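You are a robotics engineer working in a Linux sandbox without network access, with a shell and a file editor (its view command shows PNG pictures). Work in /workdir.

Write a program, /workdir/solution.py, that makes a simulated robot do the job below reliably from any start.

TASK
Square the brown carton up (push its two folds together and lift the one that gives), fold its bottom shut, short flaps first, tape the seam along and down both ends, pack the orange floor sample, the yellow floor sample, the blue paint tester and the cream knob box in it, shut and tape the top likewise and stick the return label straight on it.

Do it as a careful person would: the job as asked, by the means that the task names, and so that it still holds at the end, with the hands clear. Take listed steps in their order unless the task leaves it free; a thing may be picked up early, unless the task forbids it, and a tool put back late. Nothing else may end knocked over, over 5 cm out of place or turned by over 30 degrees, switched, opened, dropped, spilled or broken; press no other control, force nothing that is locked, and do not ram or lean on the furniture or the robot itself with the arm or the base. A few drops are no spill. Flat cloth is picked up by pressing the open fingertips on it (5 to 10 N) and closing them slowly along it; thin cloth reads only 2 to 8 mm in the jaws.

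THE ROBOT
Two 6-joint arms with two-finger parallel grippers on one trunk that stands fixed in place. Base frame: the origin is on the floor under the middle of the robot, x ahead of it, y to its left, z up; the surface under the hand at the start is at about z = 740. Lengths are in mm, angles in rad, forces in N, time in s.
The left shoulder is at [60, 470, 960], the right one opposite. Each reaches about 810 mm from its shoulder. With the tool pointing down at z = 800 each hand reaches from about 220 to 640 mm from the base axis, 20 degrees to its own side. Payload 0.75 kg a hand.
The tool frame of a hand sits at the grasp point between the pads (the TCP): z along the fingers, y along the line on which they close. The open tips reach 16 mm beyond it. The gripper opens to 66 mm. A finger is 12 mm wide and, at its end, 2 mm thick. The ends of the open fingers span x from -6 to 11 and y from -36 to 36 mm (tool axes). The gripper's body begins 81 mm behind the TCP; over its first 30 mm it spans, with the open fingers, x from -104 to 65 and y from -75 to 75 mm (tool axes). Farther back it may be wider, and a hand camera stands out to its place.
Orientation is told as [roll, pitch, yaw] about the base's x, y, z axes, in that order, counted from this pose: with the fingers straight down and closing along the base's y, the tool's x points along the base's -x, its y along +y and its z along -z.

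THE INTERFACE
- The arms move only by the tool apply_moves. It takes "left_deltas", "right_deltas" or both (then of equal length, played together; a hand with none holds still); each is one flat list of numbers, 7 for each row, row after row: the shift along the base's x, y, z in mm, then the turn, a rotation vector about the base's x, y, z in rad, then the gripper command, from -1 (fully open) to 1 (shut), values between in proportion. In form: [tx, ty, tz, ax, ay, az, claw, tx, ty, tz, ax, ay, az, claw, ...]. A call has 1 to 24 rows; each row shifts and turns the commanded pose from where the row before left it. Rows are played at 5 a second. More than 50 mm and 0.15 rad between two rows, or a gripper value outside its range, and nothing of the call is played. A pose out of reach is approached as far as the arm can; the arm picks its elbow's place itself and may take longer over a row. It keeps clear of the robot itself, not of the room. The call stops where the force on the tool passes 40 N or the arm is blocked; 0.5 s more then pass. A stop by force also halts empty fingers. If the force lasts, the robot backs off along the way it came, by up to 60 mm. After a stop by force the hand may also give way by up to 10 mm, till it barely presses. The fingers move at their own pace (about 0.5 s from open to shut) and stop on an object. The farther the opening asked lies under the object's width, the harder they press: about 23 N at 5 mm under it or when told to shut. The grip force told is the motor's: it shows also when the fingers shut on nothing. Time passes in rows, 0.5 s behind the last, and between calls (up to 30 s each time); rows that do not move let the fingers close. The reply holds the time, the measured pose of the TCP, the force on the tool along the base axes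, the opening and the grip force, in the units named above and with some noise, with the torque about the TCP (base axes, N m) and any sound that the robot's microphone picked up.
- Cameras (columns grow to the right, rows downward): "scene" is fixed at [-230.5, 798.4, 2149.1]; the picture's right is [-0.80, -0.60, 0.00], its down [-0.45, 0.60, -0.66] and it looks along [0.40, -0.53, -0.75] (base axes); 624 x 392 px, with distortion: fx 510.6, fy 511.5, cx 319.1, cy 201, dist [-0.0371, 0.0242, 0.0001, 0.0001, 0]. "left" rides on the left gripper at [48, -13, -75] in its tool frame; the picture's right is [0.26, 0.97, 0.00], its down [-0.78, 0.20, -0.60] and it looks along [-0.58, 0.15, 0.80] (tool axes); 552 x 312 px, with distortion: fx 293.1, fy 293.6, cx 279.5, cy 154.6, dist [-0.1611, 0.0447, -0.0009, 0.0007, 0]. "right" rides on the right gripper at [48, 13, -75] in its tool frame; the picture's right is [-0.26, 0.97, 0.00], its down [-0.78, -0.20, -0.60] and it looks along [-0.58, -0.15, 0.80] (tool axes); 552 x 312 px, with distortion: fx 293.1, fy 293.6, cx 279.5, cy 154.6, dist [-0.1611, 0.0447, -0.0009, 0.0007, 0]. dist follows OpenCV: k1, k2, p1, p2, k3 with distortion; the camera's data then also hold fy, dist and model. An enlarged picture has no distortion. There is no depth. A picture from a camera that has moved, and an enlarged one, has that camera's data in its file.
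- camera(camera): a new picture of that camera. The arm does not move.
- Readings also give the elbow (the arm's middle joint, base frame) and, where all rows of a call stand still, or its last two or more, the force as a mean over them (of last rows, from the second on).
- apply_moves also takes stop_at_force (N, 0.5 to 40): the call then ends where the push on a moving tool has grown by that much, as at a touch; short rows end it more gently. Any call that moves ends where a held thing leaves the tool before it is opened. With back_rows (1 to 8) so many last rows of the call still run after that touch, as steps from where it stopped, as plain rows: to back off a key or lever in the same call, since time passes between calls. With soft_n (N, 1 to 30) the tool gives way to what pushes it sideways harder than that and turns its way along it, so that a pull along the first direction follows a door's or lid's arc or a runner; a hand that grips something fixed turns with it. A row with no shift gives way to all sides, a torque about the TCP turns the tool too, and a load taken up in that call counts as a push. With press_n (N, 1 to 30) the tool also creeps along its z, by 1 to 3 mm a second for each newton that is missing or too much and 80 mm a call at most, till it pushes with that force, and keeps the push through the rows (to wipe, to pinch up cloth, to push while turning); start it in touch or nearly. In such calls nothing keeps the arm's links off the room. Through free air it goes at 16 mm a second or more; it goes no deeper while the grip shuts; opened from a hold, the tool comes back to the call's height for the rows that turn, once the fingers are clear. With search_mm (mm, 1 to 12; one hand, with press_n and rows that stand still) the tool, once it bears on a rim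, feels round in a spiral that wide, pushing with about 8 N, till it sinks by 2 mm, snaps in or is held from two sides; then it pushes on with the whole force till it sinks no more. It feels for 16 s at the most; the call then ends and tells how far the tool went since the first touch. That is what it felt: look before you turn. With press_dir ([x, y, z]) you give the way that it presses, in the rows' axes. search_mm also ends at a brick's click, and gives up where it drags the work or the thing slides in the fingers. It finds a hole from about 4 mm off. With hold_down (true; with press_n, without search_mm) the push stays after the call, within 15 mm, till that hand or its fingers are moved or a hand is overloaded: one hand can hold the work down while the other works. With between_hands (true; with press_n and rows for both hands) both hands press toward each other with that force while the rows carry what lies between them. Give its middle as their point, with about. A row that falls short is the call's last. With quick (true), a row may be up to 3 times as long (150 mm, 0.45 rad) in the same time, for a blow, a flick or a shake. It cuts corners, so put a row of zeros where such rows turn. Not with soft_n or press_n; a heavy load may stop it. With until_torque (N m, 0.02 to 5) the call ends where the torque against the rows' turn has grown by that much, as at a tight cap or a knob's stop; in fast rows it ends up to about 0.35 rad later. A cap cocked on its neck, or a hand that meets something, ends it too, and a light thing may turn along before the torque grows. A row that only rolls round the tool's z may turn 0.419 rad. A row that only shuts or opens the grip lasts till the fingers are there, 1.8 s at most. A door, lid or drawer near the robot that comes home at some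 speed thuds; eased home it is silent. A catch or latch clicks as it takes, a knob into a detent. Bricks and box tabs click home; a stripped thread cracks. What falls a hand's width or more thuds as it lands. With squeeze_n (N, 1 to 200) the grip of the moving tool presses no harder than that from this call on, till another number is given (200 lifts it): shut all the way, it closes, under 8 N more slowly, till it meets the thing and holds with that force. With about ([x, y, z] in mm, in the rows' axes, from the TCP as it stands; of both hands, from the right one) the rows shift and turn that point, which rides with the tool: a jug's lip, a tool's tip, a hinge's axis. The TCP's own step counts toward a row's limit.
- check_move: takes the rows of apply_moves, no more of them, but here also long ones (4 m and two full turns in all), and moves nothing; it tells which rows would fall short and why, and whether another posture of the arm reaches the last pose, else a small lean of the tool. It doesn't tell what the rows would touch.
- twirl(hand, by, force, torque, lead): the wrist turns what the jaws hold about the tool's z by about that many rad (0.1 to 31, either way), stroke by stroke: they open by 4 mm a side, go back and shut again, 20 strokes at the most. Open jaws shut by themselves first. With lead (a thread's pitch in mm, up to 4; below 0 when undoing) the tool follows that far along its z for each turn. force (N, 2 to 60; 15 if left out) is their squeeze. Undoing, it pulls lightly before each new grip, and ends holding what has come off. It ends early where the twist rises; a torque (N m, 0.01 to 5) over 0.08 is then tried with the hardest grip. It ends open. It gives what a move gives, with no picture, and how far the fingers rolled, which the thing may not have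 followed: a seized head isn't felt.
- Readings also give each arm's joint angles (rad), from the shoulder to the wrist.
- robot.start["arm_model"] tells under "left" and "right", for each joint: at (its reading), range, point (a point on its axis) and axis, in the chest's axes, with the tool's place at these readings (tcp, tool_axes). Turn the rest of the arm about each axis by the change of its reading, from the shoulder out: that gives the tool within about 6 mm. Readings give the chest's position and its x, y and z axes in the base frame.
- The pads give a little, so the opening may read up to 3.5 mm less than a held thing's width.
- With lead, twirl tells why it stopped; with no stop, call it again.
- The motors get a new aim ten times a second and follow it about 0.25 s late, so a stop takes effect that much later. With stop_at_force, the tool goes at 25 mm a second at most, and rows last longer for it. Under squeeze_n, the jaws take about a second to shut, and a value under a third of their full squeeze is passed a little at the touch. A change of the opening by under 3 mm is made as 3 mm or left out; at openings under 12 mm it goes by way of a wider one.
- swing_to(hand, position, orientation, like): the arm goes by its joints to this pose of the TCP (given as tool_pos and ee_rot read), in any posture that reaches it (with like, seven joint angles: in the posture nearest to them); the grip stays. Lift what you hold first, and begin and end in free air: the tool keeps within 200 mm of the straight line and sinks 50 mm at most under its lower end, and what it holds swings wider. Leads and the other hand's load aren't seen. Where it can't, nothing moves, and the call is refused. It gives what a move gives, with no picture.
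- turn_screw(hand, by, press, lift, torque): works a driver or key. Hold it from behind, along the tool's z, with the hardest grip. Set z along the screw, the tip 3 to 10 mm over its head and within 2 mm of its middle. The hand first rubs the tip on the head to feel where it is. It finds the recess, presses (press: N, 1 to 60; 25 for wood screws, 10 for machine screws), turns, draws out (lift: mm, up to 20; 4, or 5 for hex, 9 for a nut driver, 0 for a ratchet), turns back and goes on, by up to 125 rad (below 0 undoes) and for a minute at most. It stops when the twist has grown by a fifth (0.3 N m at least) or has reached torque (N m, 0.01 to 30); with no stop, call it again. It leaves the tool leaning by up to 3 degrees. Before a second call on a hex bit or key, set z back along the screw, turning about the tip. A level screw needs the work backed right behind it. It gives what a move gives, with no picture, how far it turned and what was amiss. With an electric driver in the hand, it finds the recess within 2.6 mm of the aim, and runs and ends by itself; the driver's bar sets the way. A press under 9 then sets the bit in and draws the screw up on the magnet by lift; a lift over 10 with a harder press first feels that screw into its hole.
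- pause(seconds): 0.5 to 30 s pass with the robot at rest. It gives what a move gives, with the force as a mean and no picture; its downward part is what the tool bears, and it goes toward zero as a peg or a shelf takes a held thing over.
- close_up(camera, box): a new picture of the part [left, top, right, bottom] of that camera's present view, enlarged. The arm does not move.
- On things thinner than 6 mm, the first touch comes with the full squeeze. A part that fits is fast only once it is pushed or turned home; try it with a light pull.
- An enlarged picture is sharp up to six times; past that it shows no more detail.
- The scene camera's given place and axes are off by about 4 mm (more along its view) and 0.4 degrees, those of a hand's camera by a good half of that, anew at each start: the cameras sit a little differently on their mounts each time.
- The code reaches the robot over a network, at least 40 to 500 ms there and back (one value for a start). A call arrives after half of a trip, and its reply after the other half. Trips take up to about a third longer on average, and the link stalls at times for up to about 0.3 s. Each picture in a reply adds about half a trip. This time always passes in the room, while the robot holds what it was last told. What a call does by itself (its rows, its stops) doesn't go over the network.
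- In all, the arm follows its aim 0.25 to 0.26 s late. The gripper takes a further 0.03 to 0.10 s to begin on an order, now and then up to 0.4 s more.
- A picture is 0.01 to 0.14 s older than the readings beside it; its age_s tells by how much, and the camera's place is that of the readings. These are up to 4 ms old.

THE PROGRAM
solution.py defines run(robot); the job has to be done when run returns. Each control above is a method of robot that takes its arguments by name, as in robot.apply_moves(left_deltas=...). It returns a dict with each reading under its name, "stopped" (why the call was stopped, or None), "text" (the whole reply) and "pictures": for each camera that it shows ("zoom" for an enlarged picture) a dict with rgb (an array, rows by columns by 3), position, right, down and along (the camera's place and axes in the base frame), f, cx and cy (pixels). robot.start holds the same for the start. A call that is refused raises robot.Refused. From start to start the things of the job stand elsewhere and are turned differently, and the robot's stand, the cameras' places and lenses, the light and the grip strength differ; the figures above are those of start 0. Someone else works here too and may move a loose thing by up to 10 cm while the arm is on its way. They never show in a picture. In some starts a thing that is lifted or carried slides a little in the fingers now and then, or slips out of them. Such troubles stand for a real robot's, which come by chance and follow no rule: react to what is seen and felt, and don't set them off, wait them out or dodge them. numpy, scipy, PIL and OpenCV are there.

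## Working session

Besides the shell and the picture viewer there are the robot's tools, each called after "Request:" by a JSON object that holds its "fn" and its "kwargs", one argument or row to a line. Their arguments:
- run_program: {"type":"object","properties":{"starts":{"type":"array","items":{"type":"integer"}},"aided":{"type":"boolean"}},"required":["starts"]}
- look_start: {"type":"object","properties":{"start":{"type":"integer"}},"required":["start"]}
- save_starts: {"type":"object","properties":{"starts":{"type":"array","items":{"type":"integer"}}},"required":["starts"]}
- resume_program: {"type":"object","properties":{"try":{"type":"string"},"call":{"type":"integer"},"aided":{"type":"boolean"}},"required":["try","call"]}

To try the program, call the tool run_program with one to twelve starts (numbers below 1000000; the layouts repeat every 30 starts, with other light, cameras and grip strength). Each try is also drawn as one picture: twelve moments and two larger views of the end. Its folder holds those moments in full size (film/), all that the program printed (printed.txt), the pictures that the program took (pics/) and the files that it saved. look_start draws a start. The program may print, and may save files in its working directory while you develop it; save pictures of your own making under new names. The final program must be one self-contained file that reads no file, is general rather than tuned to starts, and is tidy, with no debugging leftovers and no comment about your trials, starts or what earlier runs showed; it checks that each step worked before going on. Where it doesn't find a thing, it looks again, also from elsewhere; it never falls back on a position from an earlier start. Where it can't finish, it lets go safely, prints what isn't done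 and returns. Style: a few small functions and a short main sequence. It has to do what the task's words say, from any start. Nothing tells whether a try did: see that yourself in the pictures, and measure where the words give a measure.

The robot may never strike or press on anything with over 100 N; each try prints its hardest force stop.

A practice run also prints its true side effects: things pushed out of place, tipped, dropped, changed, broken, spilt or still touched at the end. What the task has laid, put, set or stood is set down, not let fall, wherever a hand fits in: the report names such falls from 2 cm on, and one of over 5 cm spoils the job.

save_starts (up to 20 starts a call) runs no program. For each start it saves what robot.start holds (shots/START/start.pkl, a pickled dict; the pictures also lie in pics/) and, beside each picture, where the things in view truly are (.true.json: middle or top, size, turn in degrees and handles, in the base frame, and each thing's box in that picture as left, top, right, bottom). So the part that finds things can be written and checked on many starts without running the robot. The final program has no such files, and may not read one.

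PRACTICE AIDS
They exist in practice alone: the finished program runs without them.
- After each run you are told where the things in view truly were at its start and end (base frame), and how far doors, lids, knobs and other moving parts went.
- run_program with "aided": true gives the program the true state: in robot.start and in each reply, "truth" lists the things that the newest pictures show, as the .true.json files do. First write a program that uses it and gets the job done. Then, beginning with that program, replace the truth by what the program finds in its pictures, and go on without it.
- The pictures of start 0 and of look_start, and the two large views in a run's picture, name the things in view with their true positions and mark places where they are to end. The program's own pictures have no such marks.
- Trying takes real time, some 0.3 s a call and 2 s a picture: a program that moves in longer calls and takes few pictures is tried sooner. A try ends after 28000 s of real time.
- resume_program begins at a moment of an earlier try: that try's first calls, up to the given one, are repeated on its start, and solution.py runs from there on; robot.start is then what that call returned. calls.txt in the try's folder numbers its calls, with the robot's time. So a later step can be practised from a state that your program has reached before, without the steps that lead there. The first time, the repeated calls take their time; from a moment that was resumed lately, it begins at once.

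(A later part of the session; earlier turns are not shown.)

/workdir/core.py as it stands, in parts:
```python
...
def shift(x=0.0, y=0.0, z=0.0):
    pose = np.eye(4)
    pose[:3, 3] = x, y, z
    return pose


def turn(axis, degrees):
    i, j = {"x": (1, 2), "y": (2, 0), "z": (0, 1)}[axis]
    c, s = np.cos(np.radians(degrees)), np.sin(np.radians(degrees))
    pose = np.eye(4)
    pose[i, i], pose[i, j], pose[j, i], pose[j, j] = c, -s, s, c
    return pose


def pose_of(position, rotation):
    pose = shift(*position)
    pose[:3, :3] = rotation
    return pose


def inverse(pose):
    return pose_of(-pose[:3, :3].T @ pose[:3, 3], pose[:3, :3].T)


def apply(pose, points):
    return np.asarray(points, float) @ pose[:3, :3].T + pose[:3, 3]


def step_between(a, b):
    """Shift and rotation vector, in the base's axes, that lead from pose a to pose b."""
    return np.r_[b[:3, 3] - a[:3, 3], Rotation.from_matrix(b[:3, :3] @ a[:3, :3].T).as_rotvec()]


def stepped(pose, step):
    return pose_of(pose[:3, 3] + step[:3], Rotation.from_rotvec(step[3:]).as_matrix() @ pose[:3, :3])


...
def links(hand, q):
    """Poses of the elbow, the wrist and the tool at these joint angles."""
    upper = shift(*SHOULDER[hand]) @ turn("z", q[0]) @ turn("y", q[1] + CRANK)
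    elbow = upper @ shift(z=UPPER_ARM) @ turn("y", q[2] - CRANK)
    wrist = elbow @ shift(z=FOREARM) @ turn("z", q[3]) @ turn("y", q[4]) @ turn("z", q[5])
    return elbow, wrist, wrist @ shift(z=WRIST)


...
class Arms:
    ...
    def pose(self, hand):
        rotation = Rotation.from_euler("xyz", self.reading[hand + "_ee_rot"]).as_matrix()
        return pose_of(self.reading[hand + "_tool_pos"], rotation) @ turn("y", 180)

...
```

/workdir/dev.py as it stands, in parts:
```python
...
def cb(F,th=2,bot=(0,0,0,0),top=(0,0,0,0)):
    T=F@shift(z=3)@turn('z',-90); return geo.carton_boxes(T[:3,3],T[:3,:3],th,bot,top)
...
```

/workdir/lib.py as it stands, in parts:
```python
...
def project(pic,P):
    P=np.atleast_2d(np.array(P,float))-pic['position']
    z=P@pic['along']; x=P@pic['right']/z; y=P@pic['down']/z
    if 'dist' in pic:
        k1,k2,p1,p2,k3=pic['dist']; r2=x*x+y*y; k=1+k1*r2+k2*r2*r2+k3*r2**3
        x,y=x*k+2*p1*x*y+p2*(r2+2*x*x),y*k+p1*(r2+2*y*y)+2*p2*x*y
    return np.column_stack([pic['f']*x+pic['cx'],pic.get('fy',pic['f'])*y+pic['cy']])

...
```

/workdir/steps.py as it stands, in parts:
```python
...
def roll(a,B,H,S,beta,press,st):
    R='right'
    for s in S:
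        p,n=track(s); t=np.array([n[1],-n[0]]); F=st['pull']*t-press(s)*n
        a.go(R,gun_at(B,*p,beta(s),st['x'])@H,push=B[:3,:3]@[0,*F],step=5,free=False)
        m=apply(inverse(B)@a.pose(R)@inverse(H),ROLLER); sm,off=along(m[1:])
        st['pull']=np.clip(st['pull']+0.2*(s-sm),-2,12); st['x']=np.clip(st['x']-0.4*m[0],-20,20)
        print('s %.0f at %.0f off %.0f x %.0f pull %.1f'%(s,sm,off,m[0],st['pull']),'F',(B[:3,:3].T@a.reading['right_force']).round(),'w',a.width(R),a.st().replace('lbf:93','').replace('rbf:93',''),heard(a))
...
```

Request:
{"fn": "run_program", "kwargs": {
  "starts": [20,9],
  "aided": true
}}

```text
start 20: the program ran to its end; ended at 241 s after 157 calls; force stops 0; side effects: none; picture: runs/075_start20/film.png
truly, at the start (base frame, mm): brown carton middle [428.0, 70.0, 742.0], turned -90.0 degrees; orange floor sample middle [304.0, 298.0, 750.0], turned 29.0 degrees; brown carton inside top [383.0, 70.0, 823.0], turned -90.0 degrees; yellow floor sample middle [416.0, 275.0, 750.0], turned -92.0 degrees; blue paint tester middle [637.0, 248.0, 760.0], turned 18.0 degrees; cream knob box middle [484.0, 366.0, 759.0], turned -83.0 degrees; return label middle [648.0, -200.0, 815.0], turned -90.0 degrees; brown carton back bottom flap middle [337.0, -90.0, 751.0], turned to 0.0 degrees (shut 90.0, open 0.0); brown carton front bottom flap middle [337.0, 70.0, 742.0], turned to 0.0 degrees (shut 90.0, open 0.0); brown carton back wall middle [428.0, -90.0, 751.0], turned to 178.0 degrees (shut 90.0, open 0.0); brown carton left bottom flap middle [341.0, 100.0, 748.0], turned to 0.0 degrees (shut 90.0, open 0.0); brown carton left wall middle [428.0, 100.0, 748.0], turned to 2.0 degrees (shut 90.0, open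 0.0); brown carton left top flap middle [515.0, 100.0, 748.0], turned to 0.0 degrees (shut 90.0, open 0.0); brown carton back top flap middle [519.0, -90.0, 751.0], turned to 0.0 degrees (shut 90.0, open 0.0); brown carton front top flap middle [519.0, 70.0, 742.0], turned to 0.0 degrees (shut 90.0, open 0.0); red tape gun middle [452.0, -318.0, 769.0], turned 5.0 degrees
truly, at the end (base frame, mm): brown carton middle [428.0, 70.0, 742.0], turned -90.0 degrees; orange floor sample middle [304.0, 298.0, 750.0], turned 29.0 degrees; brown carton inside top [383.0, 70.0, 823.0], turned -90.0 degrees; yellow floor sample middle [416.0, 275.0, 750.0], turned -92.0 degrees; blue paint tester middle [637.0, 248.0, 760.0], turned 18.0 degrees; cream knob box middle [484.0, 366.0, 759.0], turned -83.0 degrees; return label middle [648.0, -200.0, 815.0], turned -90.0 degrees; red tape gun middle [452.0, -318.0, 769.0], turned 5.0 degrees
truly, parts that move: brown carton back bottom flap turns from 90 (shut) to 0 (open) degrees: 0 at the start, 0 to 0 on the way, 0 at the end; brown carton front bottom flap turns from 90 (shut) to 0 (open) degrees: 0 at the start, 0 to 0 on the way, 0 at the end; brown carton back wall turns from 90 (shut) to 0 (open) degrees: 178 at the start, 178 to 178 on the way, 178 at the end; brown carton left bottom flap turns from 90 (shut) to 0 (open) degrees: 0 at the start, 0 to 0 on the way, 0 at the end; brown carton left wall turns from 90 (shut) to 0 (open) degrees: 2 at the start, 2 to 2 on the way, 2 at the end; brown carton left top flap turns from 90 (shut) to 0 (open) degrees: 0 at the start, 0 to 0 on the way, 0 at the end; brown carton back top flap turns from 90 (shut) to 0 (open) degrees: 0 at the start, 0 to 0 on the way, 0 at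 the end; brown carton front top flap turns from 90 (shut) to 0 (open) degrees: 0 at the start, 0 to 0 on the way, 0 at the end
!! t196 None ['right hand out of reach, approached as far as the arm can: row 23 (row 23: the arm is stretched; short by 6.0 mm and 0.035 rad)']

start 9: the program ran to its end; ended at 273 s after 157 calls; force stops 0; side effects: none; picture: runs/075_start9/film.png
truly, at the start (base frame, mm): brown carton middle [407.0, 27.0, 742.0], turned -94.0 degrees; orange floor sample middle [570.0, 204.0, 750.0], turned -65.0 degrees; brown carton inside top [362.0, 30.0, 823.0], turned -94.0 degrees; yellow floor sample middle [320.0, 301.0, 750.0], turned -70.0 degrees; blue paint tester middle [453.0, 229.0, 760.0], turned -92.0 degrees; cream knob box middle [475.0, 313.0, 759.0], turned -174.0 degrees; return label middle [642.0, -227.0, 815.0], turned -79.0 degrees; brown carton back bottom flap middle [305.0, -126.0, 751.0], turned to 0.0 degrees (shut 90.0, open 0.0); brown carton back wall middle [396.0, -132.0, 751.0], turned to 178.0 degrees (shut 90.0, open 0.0); brown carton front bottom flap middle [316.0, 33.0, 742.0], turned to 0.0 degrees (shut 90.0, open 0.0); brown carton left bottom flap middle [322.0, 63.0, 748.0], turned to 0.0 degrees (shut 90.0, open 0.0); brown carton back top flap middle [487.0, -138.0, 751.0], turned to 0.0 degrees (shut 90.0, open 0.0); brown carton left wall middle [409.0, 57.0, 748.0], turned to 2.0 degrees (shut 90.0, open 0.0); brown carton front top flap middle [498.0, 21.0, 742.0], turned to 0.0 degrees (shut 90.0, open 0.0); brown carton left top flap middle [496.0, 52.0, 748.0], turned to 0.0 degrees (shut 90.0, open 0.0); red tape gun middle [426.0, -347.0, 769.0], turned -1.0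 degrees
truly, at the end (base frame, mm): brown carton middle [407.0, 27.0, 742.0], turned -94.0 degrees; orange floor sample middle [570.0, 204.0, 750.0], turned -65.0 degrees; brown carton inside top [362.0, 30.0, 823.0], turned -94.0 degrees; yellow floor sample middle [320.0, 301.0, 750.0], turned -70.0 degrees; blue paint tester middle [453.0, 229.0, 760.0], turned -92.0 degrees; cream knob box middle [475.0, 313.0, 759.0], turned -174.0 degrees; return label middle [642.0, -227.0, 815.0], turned -79.0 degrees; red tape gun middle [426.0, -347.0, 769.0], turned -1.0 degrees; brown carton back bottom flap middle [305.0, -126.0, 751.0], turned to 0.0 degrees (shut 90.0, open 0.0)
truly, parts that move: brown carton back bottom flap turns from 90 (shut) to 0 (open) degrees: 0 at the start, 0 to 0 on the way, 0 at the end; brown carton back wall turns from 90 (shut) to 0 (open) degrees: 178 at the start, 178 to 178 on the way, 178 at the end; brown carton front bottom flap turns from 90 (shut) to 0 (open) degrees: 0 at the start, 0 to 0 on the way, 0 at the end; brown carton left bottom flap turns from 90 (shut) to 0 (open) degrees: 0 at the start, 0 to 0 on the way, 0 at the end; brown carton back top flap turns from 90 (shut) to 0 (open) degrees: 0 at the start, 0 to 0 on the way, 0 at the end; brown carton left wall turns from 90 (shut) to 0 (open) degrees: 2 at the start, 2 to 2 on the way, 2 at the end; brown carton front top flap turns from 90 (shut) to 0 (open) degrees: 0 at the start, 0 to 0 on the way, 0 at the end; brown carton left top flap turns from 90 (shut) to 0 (open) degrees: 0 at the start, 0 to 0 on the way, 0 at the end
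!! t107 None ['left hand out of reach, approached as far as the arm can: row 2 (row 2: the arm is stretched; short by 10.0 mm and 0.0 rad)']
```

```bash
cd /workdir; cat > tmp/t.py <<'E'
import sys; sys.path.insert(0,'/workdir')
from steps import *
import cv2
D=pickle.load(open('runs/075_start9/calib.pkl','rb')); T={t['name']:t for d in D for t in d.get('truth',[])}
c=T['brown carton']; F=shift(*c['centre'][:2],740)@turn('z',c['yaw']+90); B=cb(F)
ims=[]
for d in [D[i] for i in(1,2,4,7,11,15,21,25,30)]:
    im=cv2.resize(d['pic']['rgb'],None,fx=1,fy=1)[:,:,::-1].copy()
    for n,(p,R,hs) in B.items():
        if 'left' in n or 'back' in n:
            P=np.array([p+R@(hs*[x,y,-1]) for x,y in((-1,-1),(1,-1),(1,1),(-1,1),(-1,-1))]); P=np.vstack([np.linspace(P[i],P[i+1],10) for i in range(4)])
            for u in lib.project(d['pic'],P):
                if np.abs(u).max()<2000: cv2.circle(im,tuple(int(x) for x in u),1,(0,255,0),-1)
    ims.append(cv2.resize(im,(600,340)))
cv2.imwrite('tmp/a.png',np.vstack([np.hstack(ims[i:i+3]) for i in(0,3,6)]))
print(D[1]['pic']['rgb'].shape,{k:v for k,v in D[1]['pic'].items() if k!='rgb'})
E
python3 tmp/t.py
```

```text
(388, 624, 3) {'position': array([ 247.1,  779. , 1406.6]), 'right': array([-1. , -0.2,  0. ]), 'down': array([-0.1,  0.6, -0.8]), 'along': array([ 0.2, -0.7, -0.6]), 'f': 1311.4, 'cx': 258.5, 'cy': 233.7, 'age_s': 0.095}
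```

View /workdir/tmp/a.png

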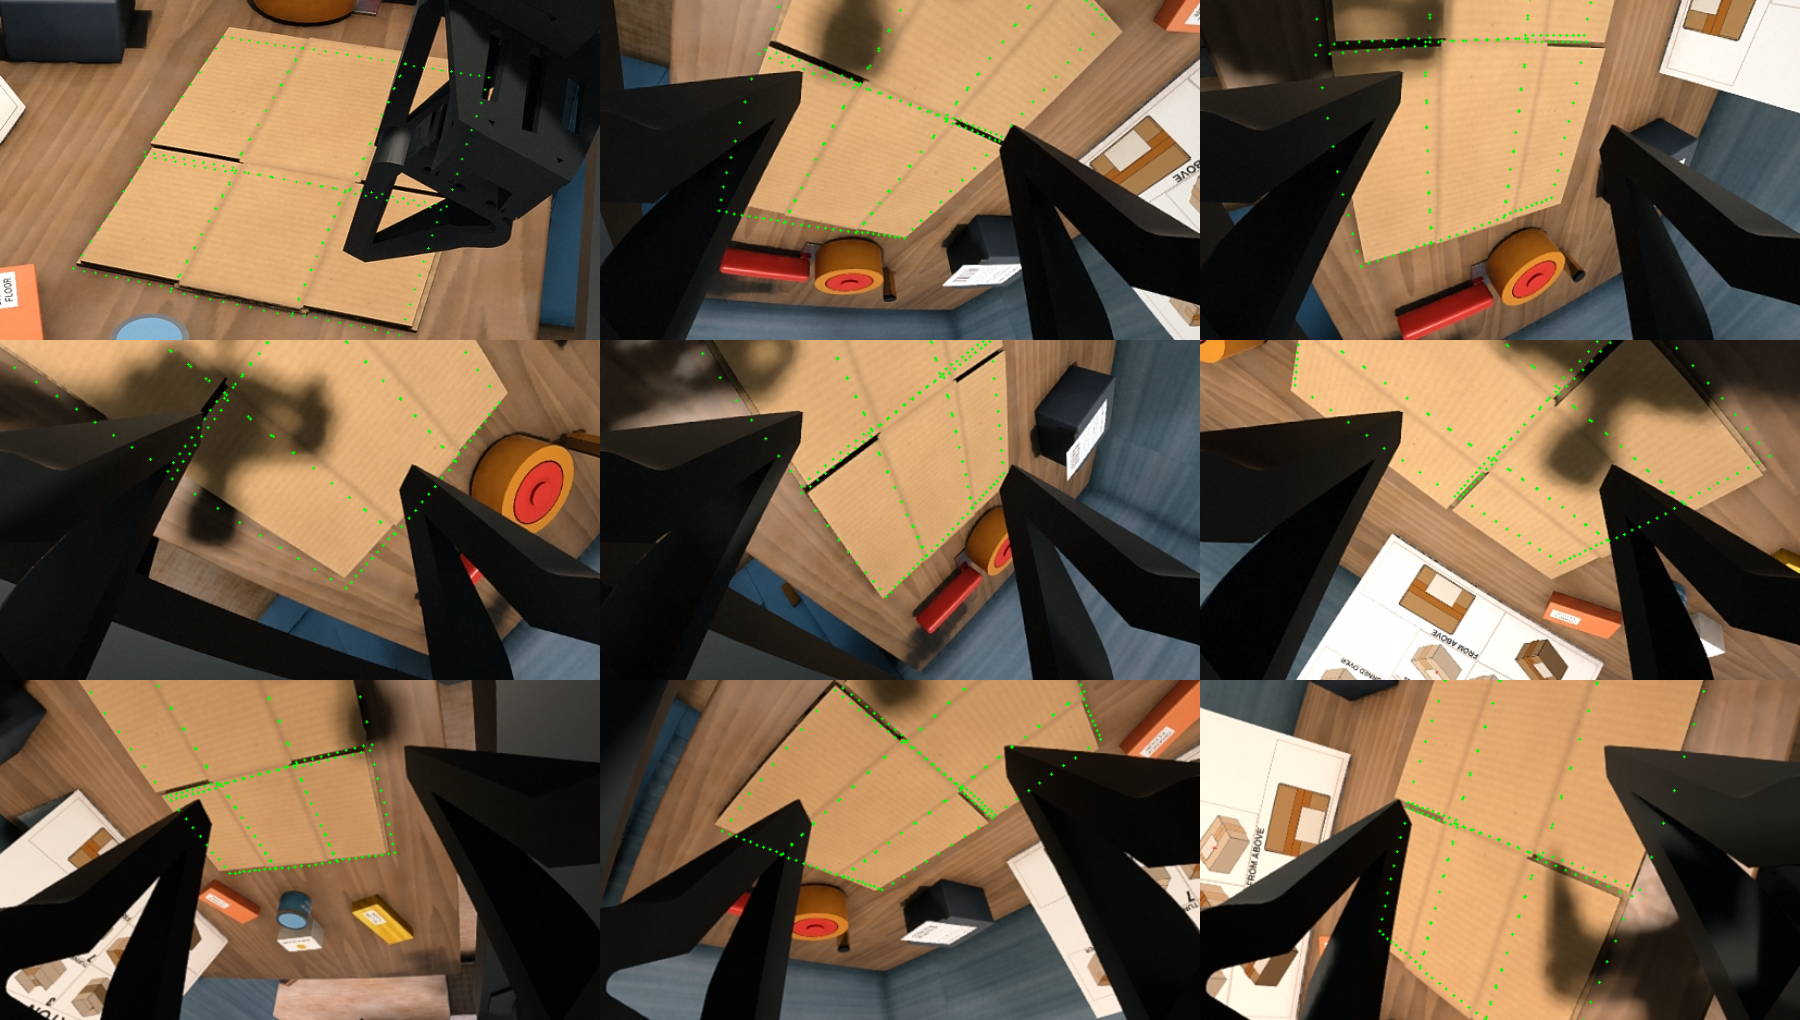

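```bash
cd /workdir; cat > sight.py <<'E'
from core import *
import cv2
from scipy.ndimage import map_coordinates


# ---------------------------------------------------------------- solids: boxes, each a pose scaled to the unit cube

def block(low, high):
    low, high = np.array(low, float), np.array(high, float)
    return shift(*(low + high) / 2) @ np.diag([*np.abs(high - low) / 2, 1])


def hand_solids(hand, opening):
    """The gripper in its tool frame: finger slices from the tips back, then rail, body and cameras."""
    solids = []
    for front, back in ((16, 8), (8, -4), (-4, -20), (-20, -38), (-38, -55), (-55, -81)):
        flare = min((16 - (front + back) / 2) / 71, 1)
        solids += [block([-4 - 18 * flare, side * opening / 2, front],
                         [8 + 19 * flare, side * (opening / 2 + 2 + 26 * flare), back]) for side in (1, -1)]
    lens = -13 if hand == "left" else 13
    return np.array(solids + [block([-35, -75, -105], [25, 75, -81]), block([-35, -35, -215], [35, 35, -105]),
                              block([-108, -22, -140], [-62, 22, -83]), block([-70, -22, -140], [-30, 22, -115]),
                              block([35, lens - 14, -92], [65, lens + 14, -62])])


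def carton_solids(wall=90, bottom=(0, 0, 0, 0), top=(0, 0, 0, 0)):
    """Walls and flaps (front, right, back, left) round the front wall's inner face: x along it, y to the top."""
    solids, corner = [], shift(-110)
    for k, (length, bend) in enumerate(((220, wall), (160, 180 - wall), (220, wall), (160, 180 - wall))):
        hinge = 47 if k % 2 else 50.5
        solids.append(corner @ block([0, -hinge, -3], [length, hinge, 0]))
        for side, angles in ((-1, bottom), (1, top)):
            solids.append(corner @ shift(y=side * hinge) @ turn("x", side * angles[k])
                          @ block([3, 0, -3], [length - 3, side * 80, 0]))
        corner = corner @ shift(length) @ turn("y", -bend)
    return np.array(solids)


def hidden(points, eye, solids, margin=0.0):
    """Which points the solids, grown by a margin, hide from an eye."""
    inverses = np.linalg.inv(solids)
    half = 1 + margin / np.linalg.norm(solids[:, :3, :3], axis=1)[:, None]
    start = (inverses[:, :3, :3] @ eye + inverses[:, :3, 3])[:, None]
    ray = (points - eye) @ inverses[:, :3, :3].transpose(0, 2, 1) + 1e-9
    one, other = (-half - start) / ray, (half - start) / ray
    enter, leave = np.minimum(one, other).max(2), np.maximum(one, other).min(2)
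    return ((enter < leave) & (enter > 0) & (enter < 1 - 1.5 / np.linalg.norm(points - eye, axis=1))).any(0)


def outline(solids, spacing):
    """Samples of the solids' edges, leaving out those where two solids join flush:
    for each its solid's number, and in the unit cube its place and a place 1 mm further along."""
    owners, places, ahead = [], [], []
    for number, solid in enumerate(solids):
        half = np.linalg.norm(solid[:3, :3], axis=0)
        for axis in np.flatnonzero(half > 5):
            count = max(2, int(2 * half[axis] / spacing))
            along = (np.arange(count) + 0.5) / count * 2 - 1
            edges = np.array([np.roll([t, a, b], axis) for a in (-1, 1) for b in (-1, 1) for t in along])
            owners += [number] * len(edges)
            places += list(edges)
            ahead += list(edges + np.eye(3)[axis] / half[axis])
    owners, places = np.array(owners), np.stack([places, ahead])
    points = placed(solids, (owners, places))[0]
    inverses = np.linalg.inv(solids)
    local = points @ inverses[:, :3, :3].transpose(0, 2, 1) + inverses[:, None, :3, 3]
    half = np.linalg.norm(solids[:, :3, :3], axis=1)[:, None]
    touching = ((np.abs(local) - 1) * half).max(2) < 0.4
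    keep = touching.sum(0) == 1
    return owners[keep], places[:, keep]


def placed(solids, samples):
    owners, places = samples
    return np.einsum("nij,knj->kni", solids[owners, :3, :3], places) + solids[owners, :3, 3]


# ---------------------------------------------------------------- pictures

class View:
    """A picture with its camera, and the solids that stand in its way."""

    def __init__(self, picture, blockers=()):
        self.rgb, self.blockers = picture["rgb"], blockers
        self.pose = pose_of(picture["position"], Rotation.from_matrix(
            np.column_stack([picture["right"], picture["down"], picture["along"]])).as_matrix())
        self.focus = np.array([picture["f"], picture.get("fy", picture["f"])])
        self.centre = np.array([picture["cx"], picture["cy"]])
        self.bend = picture.get("dist", np.zeros(5))
        self.tone = cv2.GaussianBlur(np.log(self.rgb.astype(np.float32) + 25), (0, 0), 0.7)
        self.slopes = np.stack([cv2.Sobel(self.tone, -1, 1, 0), cv2.Sobel(self.tone, -1, 0, 1)], 2) / 8

    def project(self, points, pose=None):
        local = apply(inverse(self.pose if pose is None else pose), points)
        depth = np.maximum(local[..., 2], 1)
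        x, y = np.clip(local[..., 0] / depth, -3, 3), np.clip(local[..., 1] / depth, -3, 3)
        k1, k2, p1, p2, k3 = self.bend
        r = x * x + y * y
        k = 1 + r * (k1 + r * (k2 + r * k3))
        return self.centre + self.focus * np.stack([x * k + 2 * p1 * x * y + p2 * (r + 2 * x * x),
                                                    y * k + 2 * p2 * x * y + p1 * (r + 2 * y * y)], -1)

    def shows(self, points, solids=()):
        pixels, eye = self.project(points), self.pose[:3, 3]
        seen = ((pixels > 3) & (pixels < np.array(self.rgb.shape[1::-1]) - 4)).all(-1)
        for obstacles, margin in ((self.blockers, 2.0), (solids, -0.2)):
            if len(obstacles) and seen.any():
                seen[seen] = ~hidden(points[seen], eye, obstacles, margin)
        return seen

    def contrast(self, pixels, normals):
        """How clearly an edge with these normals runs through these pixels, from 0 to 1."""
        slopes = np.stack([map_coordinates(self.slopes[:, :, i, c], np.moveaxis(pixels[..., ::-1], -1, 0), order=1)
                           for i in (0, 1) for c in range(3)], -1).reshape(*pixels.shape, 3)
        across = np.linalg.norm((slopes * normals[..., None]).sum(-2), axis=-1)
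        along = np.sqrt(np.maximum((slopes**2).sum((-1, -2)) - across**2, 0))
        return np.maximum(across - 1.5 * along, 0)


def normals_of(pixels):
    tangent = pixels[1] - pixels[0]
    return tangent[..., ::-1] * [1, -1] / (np.linalg.norm(tangent, axis=-1, keepdims=True) + 1e-9)


def match(view, pixels, reach):
    """For projected edge samples: the normals, the nearest clear edge point along each, and its weight."""
    normals = normals_of(pixels)
    steps = np.arange(-reach - 1, reach + 1.1, 0.5)
    line = pixels[0][:, None] + steps[:, None] * normals[:, None]
    tangents = normals[:, None, ::-1] * [1, -1]
    profile = sum(view.contrast(line + k * tangents, normals[:, None]) for k in (-1.5, 0, 1.5)) / 3
    before, here, after = profile[:, :-2], profile[:, 1:-1], profile[:, 2:]
    clear = here / (here + 0.06) * (here >= before) * (here > after)
    rows, best = np.arange(len(line)), (clear * np.exp(-(steps[1:-1] / reach)**2)).argmax(1)
    peak = (after - before) / (2 * (2 * here - before - after) + 1e-6)
    offset = steps[1:-1][best] + 0.5 * np.clip(peak[rows, best], -1, 1)
    return normals, pixels[0] + offset[:, None] * normals, clear[rows, best] * (here[rows, best] > 0.015)
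E
cat > tmp/cal.py <<'E'
import sys; sys.path.insert(0,'/workdir')
from sight import *
import pickle
np.set_printoptions(precision=2,suppress=True,linewidth=200)
def load(run):
    D=pickle.load(open(f'/workdir/runs/{run}/calib.pkl','rb')); T={t['name']:t for d in D for t in d.get('truth',[])}
    c=T['brown carton']; S=list(shift(*c['centre'][:2],743)@turn('z',c['yaw'])@carton_solids(2))
    for n in('orange floor sample','yellow floor sample','cream knob box'):
        t=T[n]; s=np.array(t['size'])/2; S.append(shift(*t['centre'])@turn('z',t['yaw'])@block(-s,s))
    return D[2:],T,np.array(S)
def draw(v,P,w=None,im=None,col=(0,255,0)):
    im=v.rgb[:,:,::-1].copy() if im is None else im
    for i,u in enumerate(v.project(P)): cv2.circle(im,tuple(int(round(x)) for x in u),1,col if w is None or w[i] else (0,0,255),-1)
    return im
def camfit(v,S,E):
    P=placed(S,E); T0=v.pose.copy(); blk=inverse(T0)@v.blockers
    seen=v.shows(P[0],S); Q=P[:,seen]; best=(-1,)
    for rz in(-4,-2,0,2,4):
        px=v.project(Q,T0@turn('z',rz)); n=normals_of(px); g=np.stack(np.meshgrid(*[np.arange(-26,27,2.)]*2),-1).reshape(-1,1,2)
        c=v.contrast(px[0][::2]+g,n[::2]); s=(c/(c+0.04)).sum(1)
        if s.max()>best[0]: best=(s.max(),rz,g[s.argmax(),0])
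    v.pose=T0@turn('z',best[1])@turn('y',-np.degrees(best[2][0]/300))@turn('x',np.degrees(best[2][1]/300))
    for reach in(8,6,5,4,3,3,2,2,2):
        v.blockers=v.pose@blk; Q=P[:,v.shows(P[0],S)]; n,tg,w=match(v,v.project(Q),reach)
        def res(d): return ((v.project(Q[0],stepped(v.pose,d))-tg)*n).sum(1)
        r=res(np.zeros(6)); J=np.array([(res(np.eye(6)[i]*e)-r)/e for i,e in enumerate([.1]*3+[1e-4]*3)]).T; W=w/(1+(r/(reach/3))**2)
        pri=np.diag([1/8**2]*3+[1/0.05**2]*3); H=J.T@(J*W[:,None]); v.pose=stepped(v.pose,-np.linalg.solve(H+pri,J.T@(W*r)+pri@step_between(T0,v.pose)))
    ok=(w>0)&(np.abs(r)<1.2)
    return T0,Q[0],n,tg,W,ok,np.sqrt(np.diag(np.linalg.inv(H+pri)))
if __name__=='__main__':
  for run in sys.argv[1:]:
    D,T,S=load(run); E=outline(S,6); ims=[]; out=[]
    for d in D:
        v=View(d['pic'],d['pose']@hand_solids(d['hand'],66)[:12]); T0,Q,n,tg,W,ok,sd=camfit(v,S,E)
        true=v.pose@inverse(T0)@d['pose']; e=step_between(d['pose'],true); Rt=d['pose'][:3,:3].T
        if run==sys.argv[1]: print(d['hand'][0],d['q'].round().astype(int),'dp',e[:3].round(1),'rot tool',np.degrees(Rt@e[3:]).round(1),'ok %d/%d'%(ok.sum(),len(ok)),'sd',sd[:3].max().round(1))
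        ims.append(draw(v,Q,ok)); out.append((d['hand'],d['q'],d['pose'],T0,v,Q,n,tg,W,ok))
    pickle.dump(out,open(f'/workdir/tmp/{run}.pkl','wb'))
  cv2.imwrite('/workdir/tmp/a.png',np.vstack([np.hstack(ims[i:i+3]) for i in(0,9,18)]))
E
time python3 tmp/cal.py 075_start9 075_start20
```

```text
l [-62  19  92  13  56  11] dp [ 1.2  0.1 -2.5] rot tool [ 2.9 -1.2 -2.3] ok 187/200 sd 1.2
l [-71  20  93  32  61  14] dp [-1.5  1.8 -7.5] rot tool [ 2.7 -1.1 -2.3] ok 200/210 sd 1.1
l [-74  33  73  35  69  17] dp [ 0.1  2.9 -8.6] rot tool [ 3.  -1.5 -1.8] ok 190/191 sd 1.2
l [-79  21  81  34  80  49] dp [-2.1  2.6 -9.3] rot tool [ 2.  -2.8 -1.2] ok 275/302 sd 2.0
l [-65  27  71  23  70 109] dp [-6.  -0.2 -5.7] rot tool [-1.1 -1.7 -1.6] ok 121/150 sd 2.8
l [-67  44  48  18  78  88] dp [ 1.4 -1.8 -3.9] rot tool [ 0.  -3.4 -0.7] ok 93/99 sd 4.0
l [-51  13 104   9  28 105] dp [ 0.9  2.1 -4.5] rot tool [-1.4 -0.7 -3.6] ok 181/182 sd 1.7
l [-58  18  96  23  34 142] dp [-0.2  3.8 -4. ] rot tool [-1.3  0.1 -3.2] ok 172/196 sd 1.4
l [-54   6 103   5  52  52] dp [-1.2 -1.6 -4.8] rot tool [ 0.6 -2.6 -2.8] ok 186/192 sd 1.6
l [-72  10 117  55  37  18] dp [ 0.1  4.1 -8.5] rot tool [ 1.6 -1.  -3.3] ok 238/255 sd 1.4
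l [-59  18  94   3  42 -75] dp [ 2.4 -0.1 -1.8] rot tool [ 1.1  1.3 -3. ] ok 182/211 sd 1.3
l [-59  22  86 -14  52 -54] dp [ 2.1 -0.3  0.9] rot tool [ 2.5  1.3 -2.7] ok 184/273 sd 0.9
l [-65  21  79  -6  57 -63] dp [ 2.8 -0.   0.2] rot tool [ 2.2  2.1 -2.5] ok 300/319 sd 0.9
l [-69  34  69  15  62 -91] dp [ 0.2  1.3 -4.8] rot tool [ 0.5  2.6 -2. ] ok 275/282 sd 0.8
l [-48  48  39 -16  95 -30] dp [ 3.2 -1.1 -0.3] rot tool [ 4.   1.3 -0.3] ok 120/120 sd 3.2
l [-37  45  50 -29  97   8] dp [ 2.5 -2.9 -0.8] rot tool [ 3.8 -1.9  0.2] ok 163/172 sd 2.6
l [-32  18 114 -91  38 -80] dp [ 8.7  7.3 -1.2] rot tool [ 2.1  2.8 -2.8] ok 206/214 sd 1.7
l [ -28   21  118 -105   35 -102] dp [ 8.4  8.  -1.3] rot tool [ 0.7  3.  -2.9] ok 245/263 sd 0.9
r [ 34   4 106  16  61 -18] dp [ 0.  -1.1 -2.8] rot tool [-1.  -1.1 -2.3] ok 268/303 sd 2.2
r [ 64   6 101 -10  63 -14] dp [ 1.  -2.  -2.3] rot tool [-1.  -1.1 -2.4] ok 465/497 sd 0.9
r [ 63  14  98 -12  50  68] dp [-0.3 -4.  -0.4] rot tool [-0.9  0.  -2.3] ok 126/138 sd 2.3
r [ 60  20  80  -5  60 111] dp [ 6.  -3.1  0.2] rot tool [ 0.6  0.8 -1.9] ok 210/210 sd 3.9
r [ 67  32  55 -10  78 150] dp [ 2.5 -2.7 -2.4] rot tool [ 0.6 -0.2 -2.4] ok 246/253 sd 1.8
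r [ 77  41  50 -20  90 111] dp [ 4.8 -2.4  3. ] rot tool [ 0.2  1.1 -2.3] ok 252/260 sd 1.4
r [ 41  35  51  22  84 104] dp [-0.9 -1.4 -3.1] rot tool [-0.2 -0.1 -2.6] ok 214/215 sd 3.6
r [ 33  47  41  29 101  93] dp [-2.6 -1.4 -2.3] rot tool [-0.5 -0.3 -2.8] ok 101/107 sd 2.7
r [41 37 62 26 90 19] dp [-2.7  0.3 -1.4] rot tool [-0.7 -1.1 -2.6] ok 218/264 sd 2.0
r [ 75  47  46 -21 101  28] dp [ 1.5 -0.6 -0.5] rot tool [-1.2 -0.1 -2.7] ok 305/329 sd 1.1
r [ 78  48  58 -44 102 -28] dp [ 0.9 -1.  -3.1] rot tool [-1.2 -1.  -2.8] ok 166/182 sd 2.4
r [  55   23   79  -18   64 -111] dp [-6.6 -3.4 -4.3] rot tool [ 0.6 -0.1 -2. ] ok 248/286 sd 1.9
r [  56   11   94  -25   55 -114] dp [-5.3 -4.7 -5. ] rot tool [ 0.5 -0.3 -2. ] ok 298/330 sd 1.9
r [ 37  16  92   9  58 -72] dp [-2.3 -0.8 -2.9] rot tool [ 0.  -1.4 -2.3] ok 347/376 sd 1.1
r [  36   30   70   10   76 -121] dp [-6.5 -1.5 -0.6] rot tool [ 0.8 -0.3 -2.4] ok 271/280 sd 1.2
r [ 30  29  78  32  61 145] dp [-4.6 -5.6 -1.1] rot tool [-0.1  0.9 -2.4] ok 147/152 sd 1.5
r [ 21   9 114  64  54  65] dp [ 1.5 -0.9 -1.5] rot tool [-0.5 -0.3 -2.2] ok 150/164 sd 2.4
r [ 54  -2 119  22  34  47] dp [ 3.5 -4.6 -0.9] rot tool [-1.1  0.2 -2.1] ok 263/280 sd 0.7
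real	0m13.484s
user	0m12.598s
sys	0m0.979s
```

View /workdir/tmp/a.png

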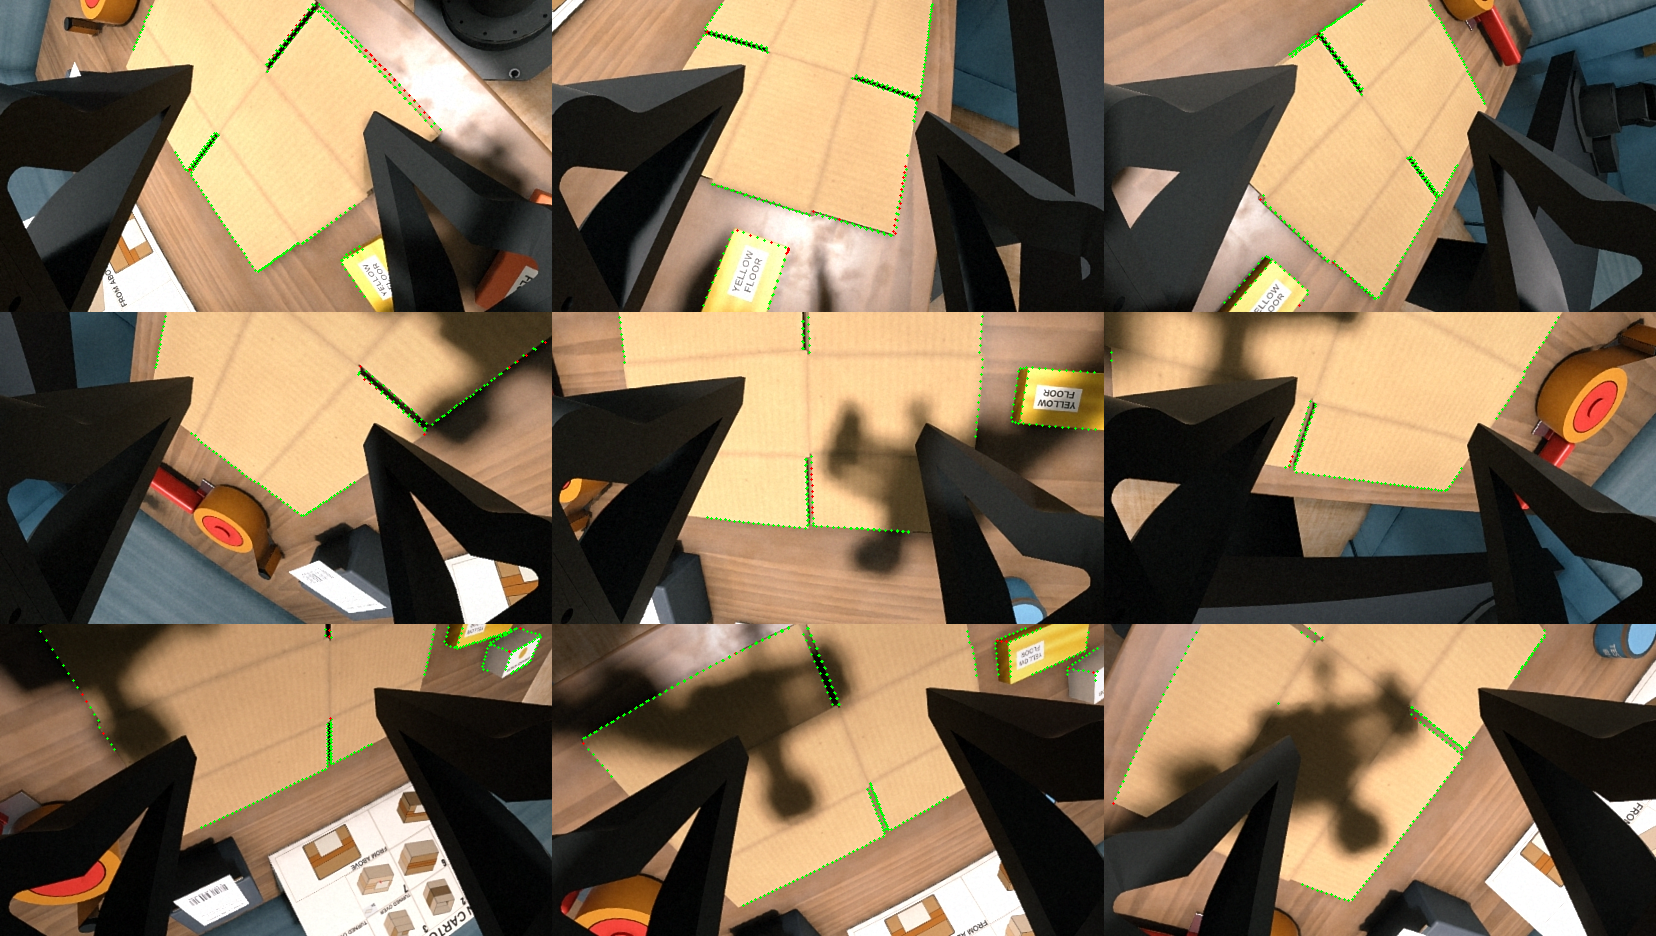

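```bash
cd /workdir; cat > tmp/cal2.py <<'E'
import sys; sys.path.insert(0,'/workdir')
from sight import *
import pickle
from scipy.optimize import least_squares
np.set_printoptions(precision=2,suppress=True,linewidth=200)
def grav(h,q):
    def U(q):
        e,w,t=links(h,q); return 9.81e-3*(0.8*(e[2,3]+960)/2+0.7*(e[2,3]+w[2,3])/2+0.25*w[2,3]+0.75*apply(t,[-8,0,-110])[2])
    return np.array([(U(q+np.degrees(1e-4)*d)-U(q))/1e-4 for d in np.eye(6)])
for run in sys.argv[1:]:
  O=pickle.load(open(f'/workdir/tmp/{run}.pkl','rb'))
  for h in HANDS:
    V=[o for o in O if o[0]==h]; G=[grav(h,o[1]) for o in V]
    if run==sys.argv[1] and h=='left': print('fk vs reading',np.abs([step_between(links(h,o[1])[2],o[2]) for o in V]).max(0))
    def tool(o,g,x,m):
        dq=x[:6]+(x[12:18]*g if 'g' in m else 0)+(x[18:24]*np.tanh(g/0.03) if 'b' in m else 0)
        T=o[2]@inverse(links(h,o[1])[2]); T=links(h,o[1]+dq)[2]@inverse(links(h,o[1])[2])@o[2]
        return stepped(T,np.r_[x[24:27],0,0,0]) if 't' in m else T
    for m in('','c','cg','cgb','cgt','cgbt'):
        def res(x,raw=False):
            R=[]
            for o,g in zip(V,G):
                _,q,T,T0,v,Q,n,tg,W,ok=o; C=tool(o,g,x,m)@inverse(T)@T0
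                if 'c' in m: C=C@stepped(np.eye(4),x[6:12]*[1,1,1,.01745,.01745,.01745])
                R.append((((v.project(Q,C)-tg)*n).sum(1))[ok][::3])
            return R if raw else np.r_[np.concatenate(R),x*0.3]
        s=least_squares(res,np.zeros(27),loss='soft_l1',max_nfev=8); r=res(s.x,True); x=s.x
        print(run,h[0],'%-4s rms %.2f worst %.2f'%(m,np.concatenate(r).std(),max(np.sqrt((k**2).mean()) for k in r)),'off',x[:6],*(['cam',x[6:12],'g',x[13:18],'b',x[19:24],'t',x[24:]] if m in('cg','cgbt') else []))
E
time python3 tmp/cal2.py 075_start9 075_start20
```

```text
fk vs reading [0.68 0.61 0.77 0.   0.   0.  ]
075_start9 l      rms 0.83 worst 1.26 off [ 1.    0.1   0.14 -3.28 -0.79  0.39]
075_start9 l c    rms 0.74 worst 1.19 off [ 1.01 -0.1   0.34 -3.32 -0.83 -0.71]
075_start9 l cg   rms 0.65 worst 0.90 off [ 1.   -0.95  0.53 -3.28 -0.97 -0.06] cam [-0.49 -0.77  3.21  0.05 -0.16  0.34] g [-0.06 -0.04 -0.34 -0.08  0.02] b [0. 0. 0. 0. 0.] t [0. 0. 0.]
075_start9 l cgb  rms 0.73 worst 1.07 off [ 1.04 -0.04 -0.1  -3.35 -0.85  0.15]
075_start9 l cgt  rms 0.61 worst 0.95 off [ 0.94 -0.52  0.35 -3.29 -0.84  0.08]
075_start9 l cgbt rms 0.73 worst 1.08 off [ 1.03 -0.04 -0.1  -3.35 -0.85  0.15] cam [-0.08  0.04  0.15 -0.09 -0.12  0.18] g [-0.03 -0.11 -0.08  0.12  0.  ] b [0.04 0.1  0.08 0.06 0.  ] t [ 0.05  0.13 -0.1 ]
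075_start9 r      rms 1.90 worst 2.96 off [-0.3  -0.77  0.96  0.61 -0.53 -3.39]
075_start9 r c    rms 0.84 worst 1.32 off [-0.2  -0.41  0.59  0.59 -0.3  -2.93]
075_start9 r cg   rms 0.69 worst 1.05 off [-0.16 -1.62  0.74  0.55 -0.41 -2.57] cam [ 1.14 -1.09  5.59 -0.26  0.19  0.01] g [-0.06 -0.09 -0.97 -0.69  2.31] b [0. 0. 0. 0. 0.] t [0. 0. 0.]
075_start9 r cgb  rms 0.72 worst 1.14 off [-0.17 -0.55  0.11  0.55 -0.39 -1.45]
075_start9 r cgt  rms 0.63 worst 0.95 off [-0.2  -1.55  0.78  0.56 -0.18 -1.78]
075_start9 r cgbt rms 0.68 worst 1.05 off [-0.14 -0.51  0.14  0.55 -0.29 -1.46] cam [-0.22  0.28  2.71 -0.29  0.9  -0.87] g [-0.04 -0.1  -0.36 -0.06  0.02] b [ 0.51 -0.14  0.05 -0.02  0.1 ] t [-0.25 -0.8  -1.93]
075_start20 l      rms 1.39 worst 3.91 off [ 0.61 -0.49  0.42 -1.04  0.68  0.44]
075_start20 l c    rms 1.14 worst 3.84 off [ 0.64 -0.07  0.02 -1.11  0.86  1.23]
075_start20 l cg   rms 1.12 worst 3.84 off [ 0.64  0.27 -0.51 -1.11  0.85 -0.02] cam [-0.68  0.23 -0.8  -0.22 -0.03  0.66] g [ 0.04 -0.14  0.1   0.27 -0.05] b [0. 0. 0. 0. 0.] t [0. 0. 0.]
075_start20 l cgb  rms 1.16 worst 3.93 off [ 0.64  0.04 -0.18 -1.11  0.83  0.17]
075_start20 l cgt  rms 1.12 worst 3.84 off [ 0.61  0.24 -0.47 -1.11  0.84 -0.03]
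075_start20 l cgbt rms 1.16 worst 3.93 off [ 0.62  0.04 -0.17 -1.11  0.83  0.17] cam [-0.29  0.07 -0.24 -0.2  -0.01  0.5 ] g [ 0.03 -0.12  0.01  0.14 -0.  ] b [-0.04  0.17 -0.01  0.01 -0.05] t [0.16 0.03 0.08]
075_start20 r      rms 1.23 worst 1.87 off [-0.   -0.03 -0.01 -0.31  0.43 -1.18]
075_start20 r c    rms 0.76 worst 0.99 off [-0.03 -0.13  0.04 -0.27  0.38 -0.26]
075_start20 r cg   rms 1.41 worst 2.42 off [ 0.09 -0.03 -0.01 -0.34  0.27 -0.39] cam [ 0.02  0.02  0.03 -0.08  0.22 -0.34] g [ 0.01 -0.06  0.06 -0.03  0.  ] b [0. 0. 0. 0. 0.] t [0. 0. 0.]
075_start20 r cgb  rms 1.87 worst 3.47 off [ 0.08 -0.01  0.01 -0.23  0.13 -0.25]
075_start20 r cgt  rms 1.41 worst 2.41 off [ 0.09 -0.03 -0.01 -0.34  0.27 -0.39]
075_start20 r cgbt rms 1.87 worst 3.47 off [ 0.08 -0.01  0.01 -0.23  0.13 -0.25] cam [ 0.03  0.01  0.01 -0.04  0.22 -0.18] g [ 0.02 -0.09  0.02 -0.01  0.  ] b [ 0.01 -0.01  0.05 -0.03  0.  ] t [ 0.01 -0.01  0.  ]
real	0m18.482s
user	0m31.958s
sys	0m0.347s
```

```bash
cd /workdir; cat > tmp/cal2.py <<'E'
import sys; sys.path.insert(0,'/workdir')
from sight import *
import pickle
np.set_printoptions(precision=2,suppress=True,linewidth=200)
def grav(h,q):
    def U(q):
        e,w,t=links(h,q); return 9.81e-3*(0.8*(e[2,3]+960)/2+0.7*(e[2,3]+w[2,3])/2+0.25*w[2,3]+0.75*apply(t,[-8,0,-110])[2])
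    return -np.array([(U(q+np.degrees(1e-4)*d)-U(q))/1e-4 for d in np.eye(6)])
def tool(h,o,g,x):
    dq=x[:6]+x[12:18]*g+x[18:24]*np.tanh(g/0.03)
    return links(h,o[1]+dq)[2]@inverse(links(h,o[1])[2])@o[2]
def solve(h,V,sig):
    G=[grav(h,o[1]) for o in V]
    def res(x):
        R=[]
        for o,g in zip(V,G):
            _,q,T,T0,v,Q,n,tg,W,ok=o; C=tool(h,o,g,x)@inverse(T)@T0@stepped(np.eye(4),x[6:12]*[1,1,1,.01745,.01745,.01745])
            R.append((((v.project(Q,C)-tg)*n).sum(1))[ok][::3])
        return R
    x=np.zeros(24)
    for it in range(6):
        r=np.concatenate(res(x)); J=np.array([(np.concatenate(res(x+1e-3*d))-r)/1e-3 for d in np.eye(24)]).T; W=0.3/(1+(r/(0.7 if it>1 else 20))**2)
        x-=np.linalg.solve(J.T@(J*W[:,None])+np.diag(1/sig**2),J.T@(W*r)+x/sig**2)
    return x,res(x)
if __name__=='__main__':
 for run in sys.argv[1:]:
  O=pickle.load(open(f'/workdir/tmp/{run}.pkl','rb'))
  for h in HANDS:
    V=[o for o in O if o[0]==h]
    for g,b in((1e-4,1e-4),(1,1e-4),(1e-4,1),(1,1)):
        x,r=solve(h,V,np.r_[[3]*6,2,2,4,.25,.25,.25,[g]*6,[b]*6])
        print(run[-2:],h[0],'med %.2f worst %.2f'%(np.median(np.abs(np.concatenate(r))),max(np.median(np.abs(k)) for k in r)),'off',x[:6],'cam',x[6:12].round(1),'g',x[13:18] if g==1 else '','b',x[19:24] if b==1 else '')
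E
time python3 tmp/cal2.py 075_start9 075_start20
```

```text
t9 l med 0.46 worst 1.19 off [ 1.02 -0.11  0.35 -3.34 -0.84  0.3 ] cam [-0.6 -0.4  1.8 -0.   0.1  0.1] g  b 
t9 l med 0.41 worst 0.80 off [ 0.99 -1.12  0.66 -3.28 -0.99  0.26] cam [-0.9 -1.   3.9  0.1  0.1  0.1] g [0.07 0.03 0.42 0.14 0.02] b 
t9 l med 0.45 worst 1.18 off [ 1.03 -0.09  0.31 -3.35 -0.82  0.31] cam [-0.7 -0.3  1.7 -0.   0.1  0.1] g  b [-0.01  0.03  0.01 -0.05  0.04]
t9 l med 0.41 worst 0.86 off [ 1.   -0.95  0.61 -3.3  -0.98  0.28] cam [-0.8 -1.   3.7  0.   0.1  0.1] g [ 0.06  0.02  0.61  0.21 -0.01] b [-0.11  0.07 -0.05 -0.03 -0.  ]
t9 r med 0.52 worst 1.03 off [-0.2  -0.39  0.58  0.58 -0.29 -2.71] cam [ 0.9  0.4  2.3 -0.3  0.2  0.1] g  b 
t9 r med 0.47 worst 0.77 off [-0.17 -1.52  0.67  0.55 -0.4  -2.65] cam [ 1.2 -0.6  5.2 -0.2  0.1  0.1] g [ 0.06  0.1   0.83  0.57 -0.24] b 
t9 r med 0.52 worst 0.91 off [-0.2  -0.47  0.57  0.59 -0.27 -2.71] cam [ 1.1  0.1  3.  -0.3  0.1  0.1] g  b [-0.05  0.06  0.07  0.02 -0.03]
t9 r med 0.46 worst 0.82 off [-0.16 -1.35  0.36  0.55 -0.42 -2.65] cam [ 1.2 -0.6  5.2 -0.2  0.1  0.1] g [ 0.06  0.17  1.14  0.53 -0.02] b [-0.15  0.04 -0.07 -0.   -0.1 ]
20 l med 0.47 worst 0.63 off [ 0.63 -0.09  0.03 -1.1   0.85  0.47] cam [-1.4  0.4 -0.6 -0.1  0.3  0.2] g  b 
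20 l med 0.38 worst 0.69 off [ 0.65  0.72 -0.81 -1.11  0.92  0.48] cam [-1.3  1.2 -1.7 -0.2  0.3  0.2] g [-0.06  0.16 -0.37 -0.46  0.02] b 
20 l med 0.46 worst 0.80 off [ 0.64  0.03 -0.04 -1.1   0.87  0.45] cam [-1.4  0.8 -1.1 -0.1  0.3  0.3] g  b [ 0.   -0.   -0.05 -0.03  0.02]
20 l med 0.37 worst 0.68 off [ 0.65  0.64 -0.73 -1.12  0.92  0.48] cam [-1.3  1.2 -1.7 -0.2  0.3  0.2] g [-0.06  0.16 -0.37 -0.51  0.02] b [ 0.07 -0.08 -0.    0.01  0.  ]
20 r med 0.51 worst 0.84 off [-0.04 -0.08 -0.02 -0.26  0.4  -1.36] cam [-0.4 -0.4  3.4 -0.1 -0.1 -0.1] g  b 
20 r med 0.44 worst 0.83 off [-0.06 -0.36  0.84 -0.22  0.4  -1.37] cam [-0.4 -1.3  5.  -0.  -0.1 -0.1] g [-0.   -0.18  0.45  0.65 -0.04] b 
20 r med 0.51 worst 0.73 off [-0.03 -0.11  0.02 -0.27  0.4  -1.35] cam [-0.4 -0.6  3.6 -0.1 -0.1 -0.1] g  b [-0.01  0.    0.01 -0.02 -0.01]
20 r med 0.45 worst 0.84 off [-0.05 -0.32  0.62 -0.23  0.39 -1.35] cam [-0.4 -1.2  4.9 -0.  -0.1 -0.1] g [-0.   -0.14  0.43  0.77  0.02] b [-0.04  0.07 -0.   -0.05 -0.  ]
real	0m7.602s
user	0m7.523s
sys	0m0.272s
```

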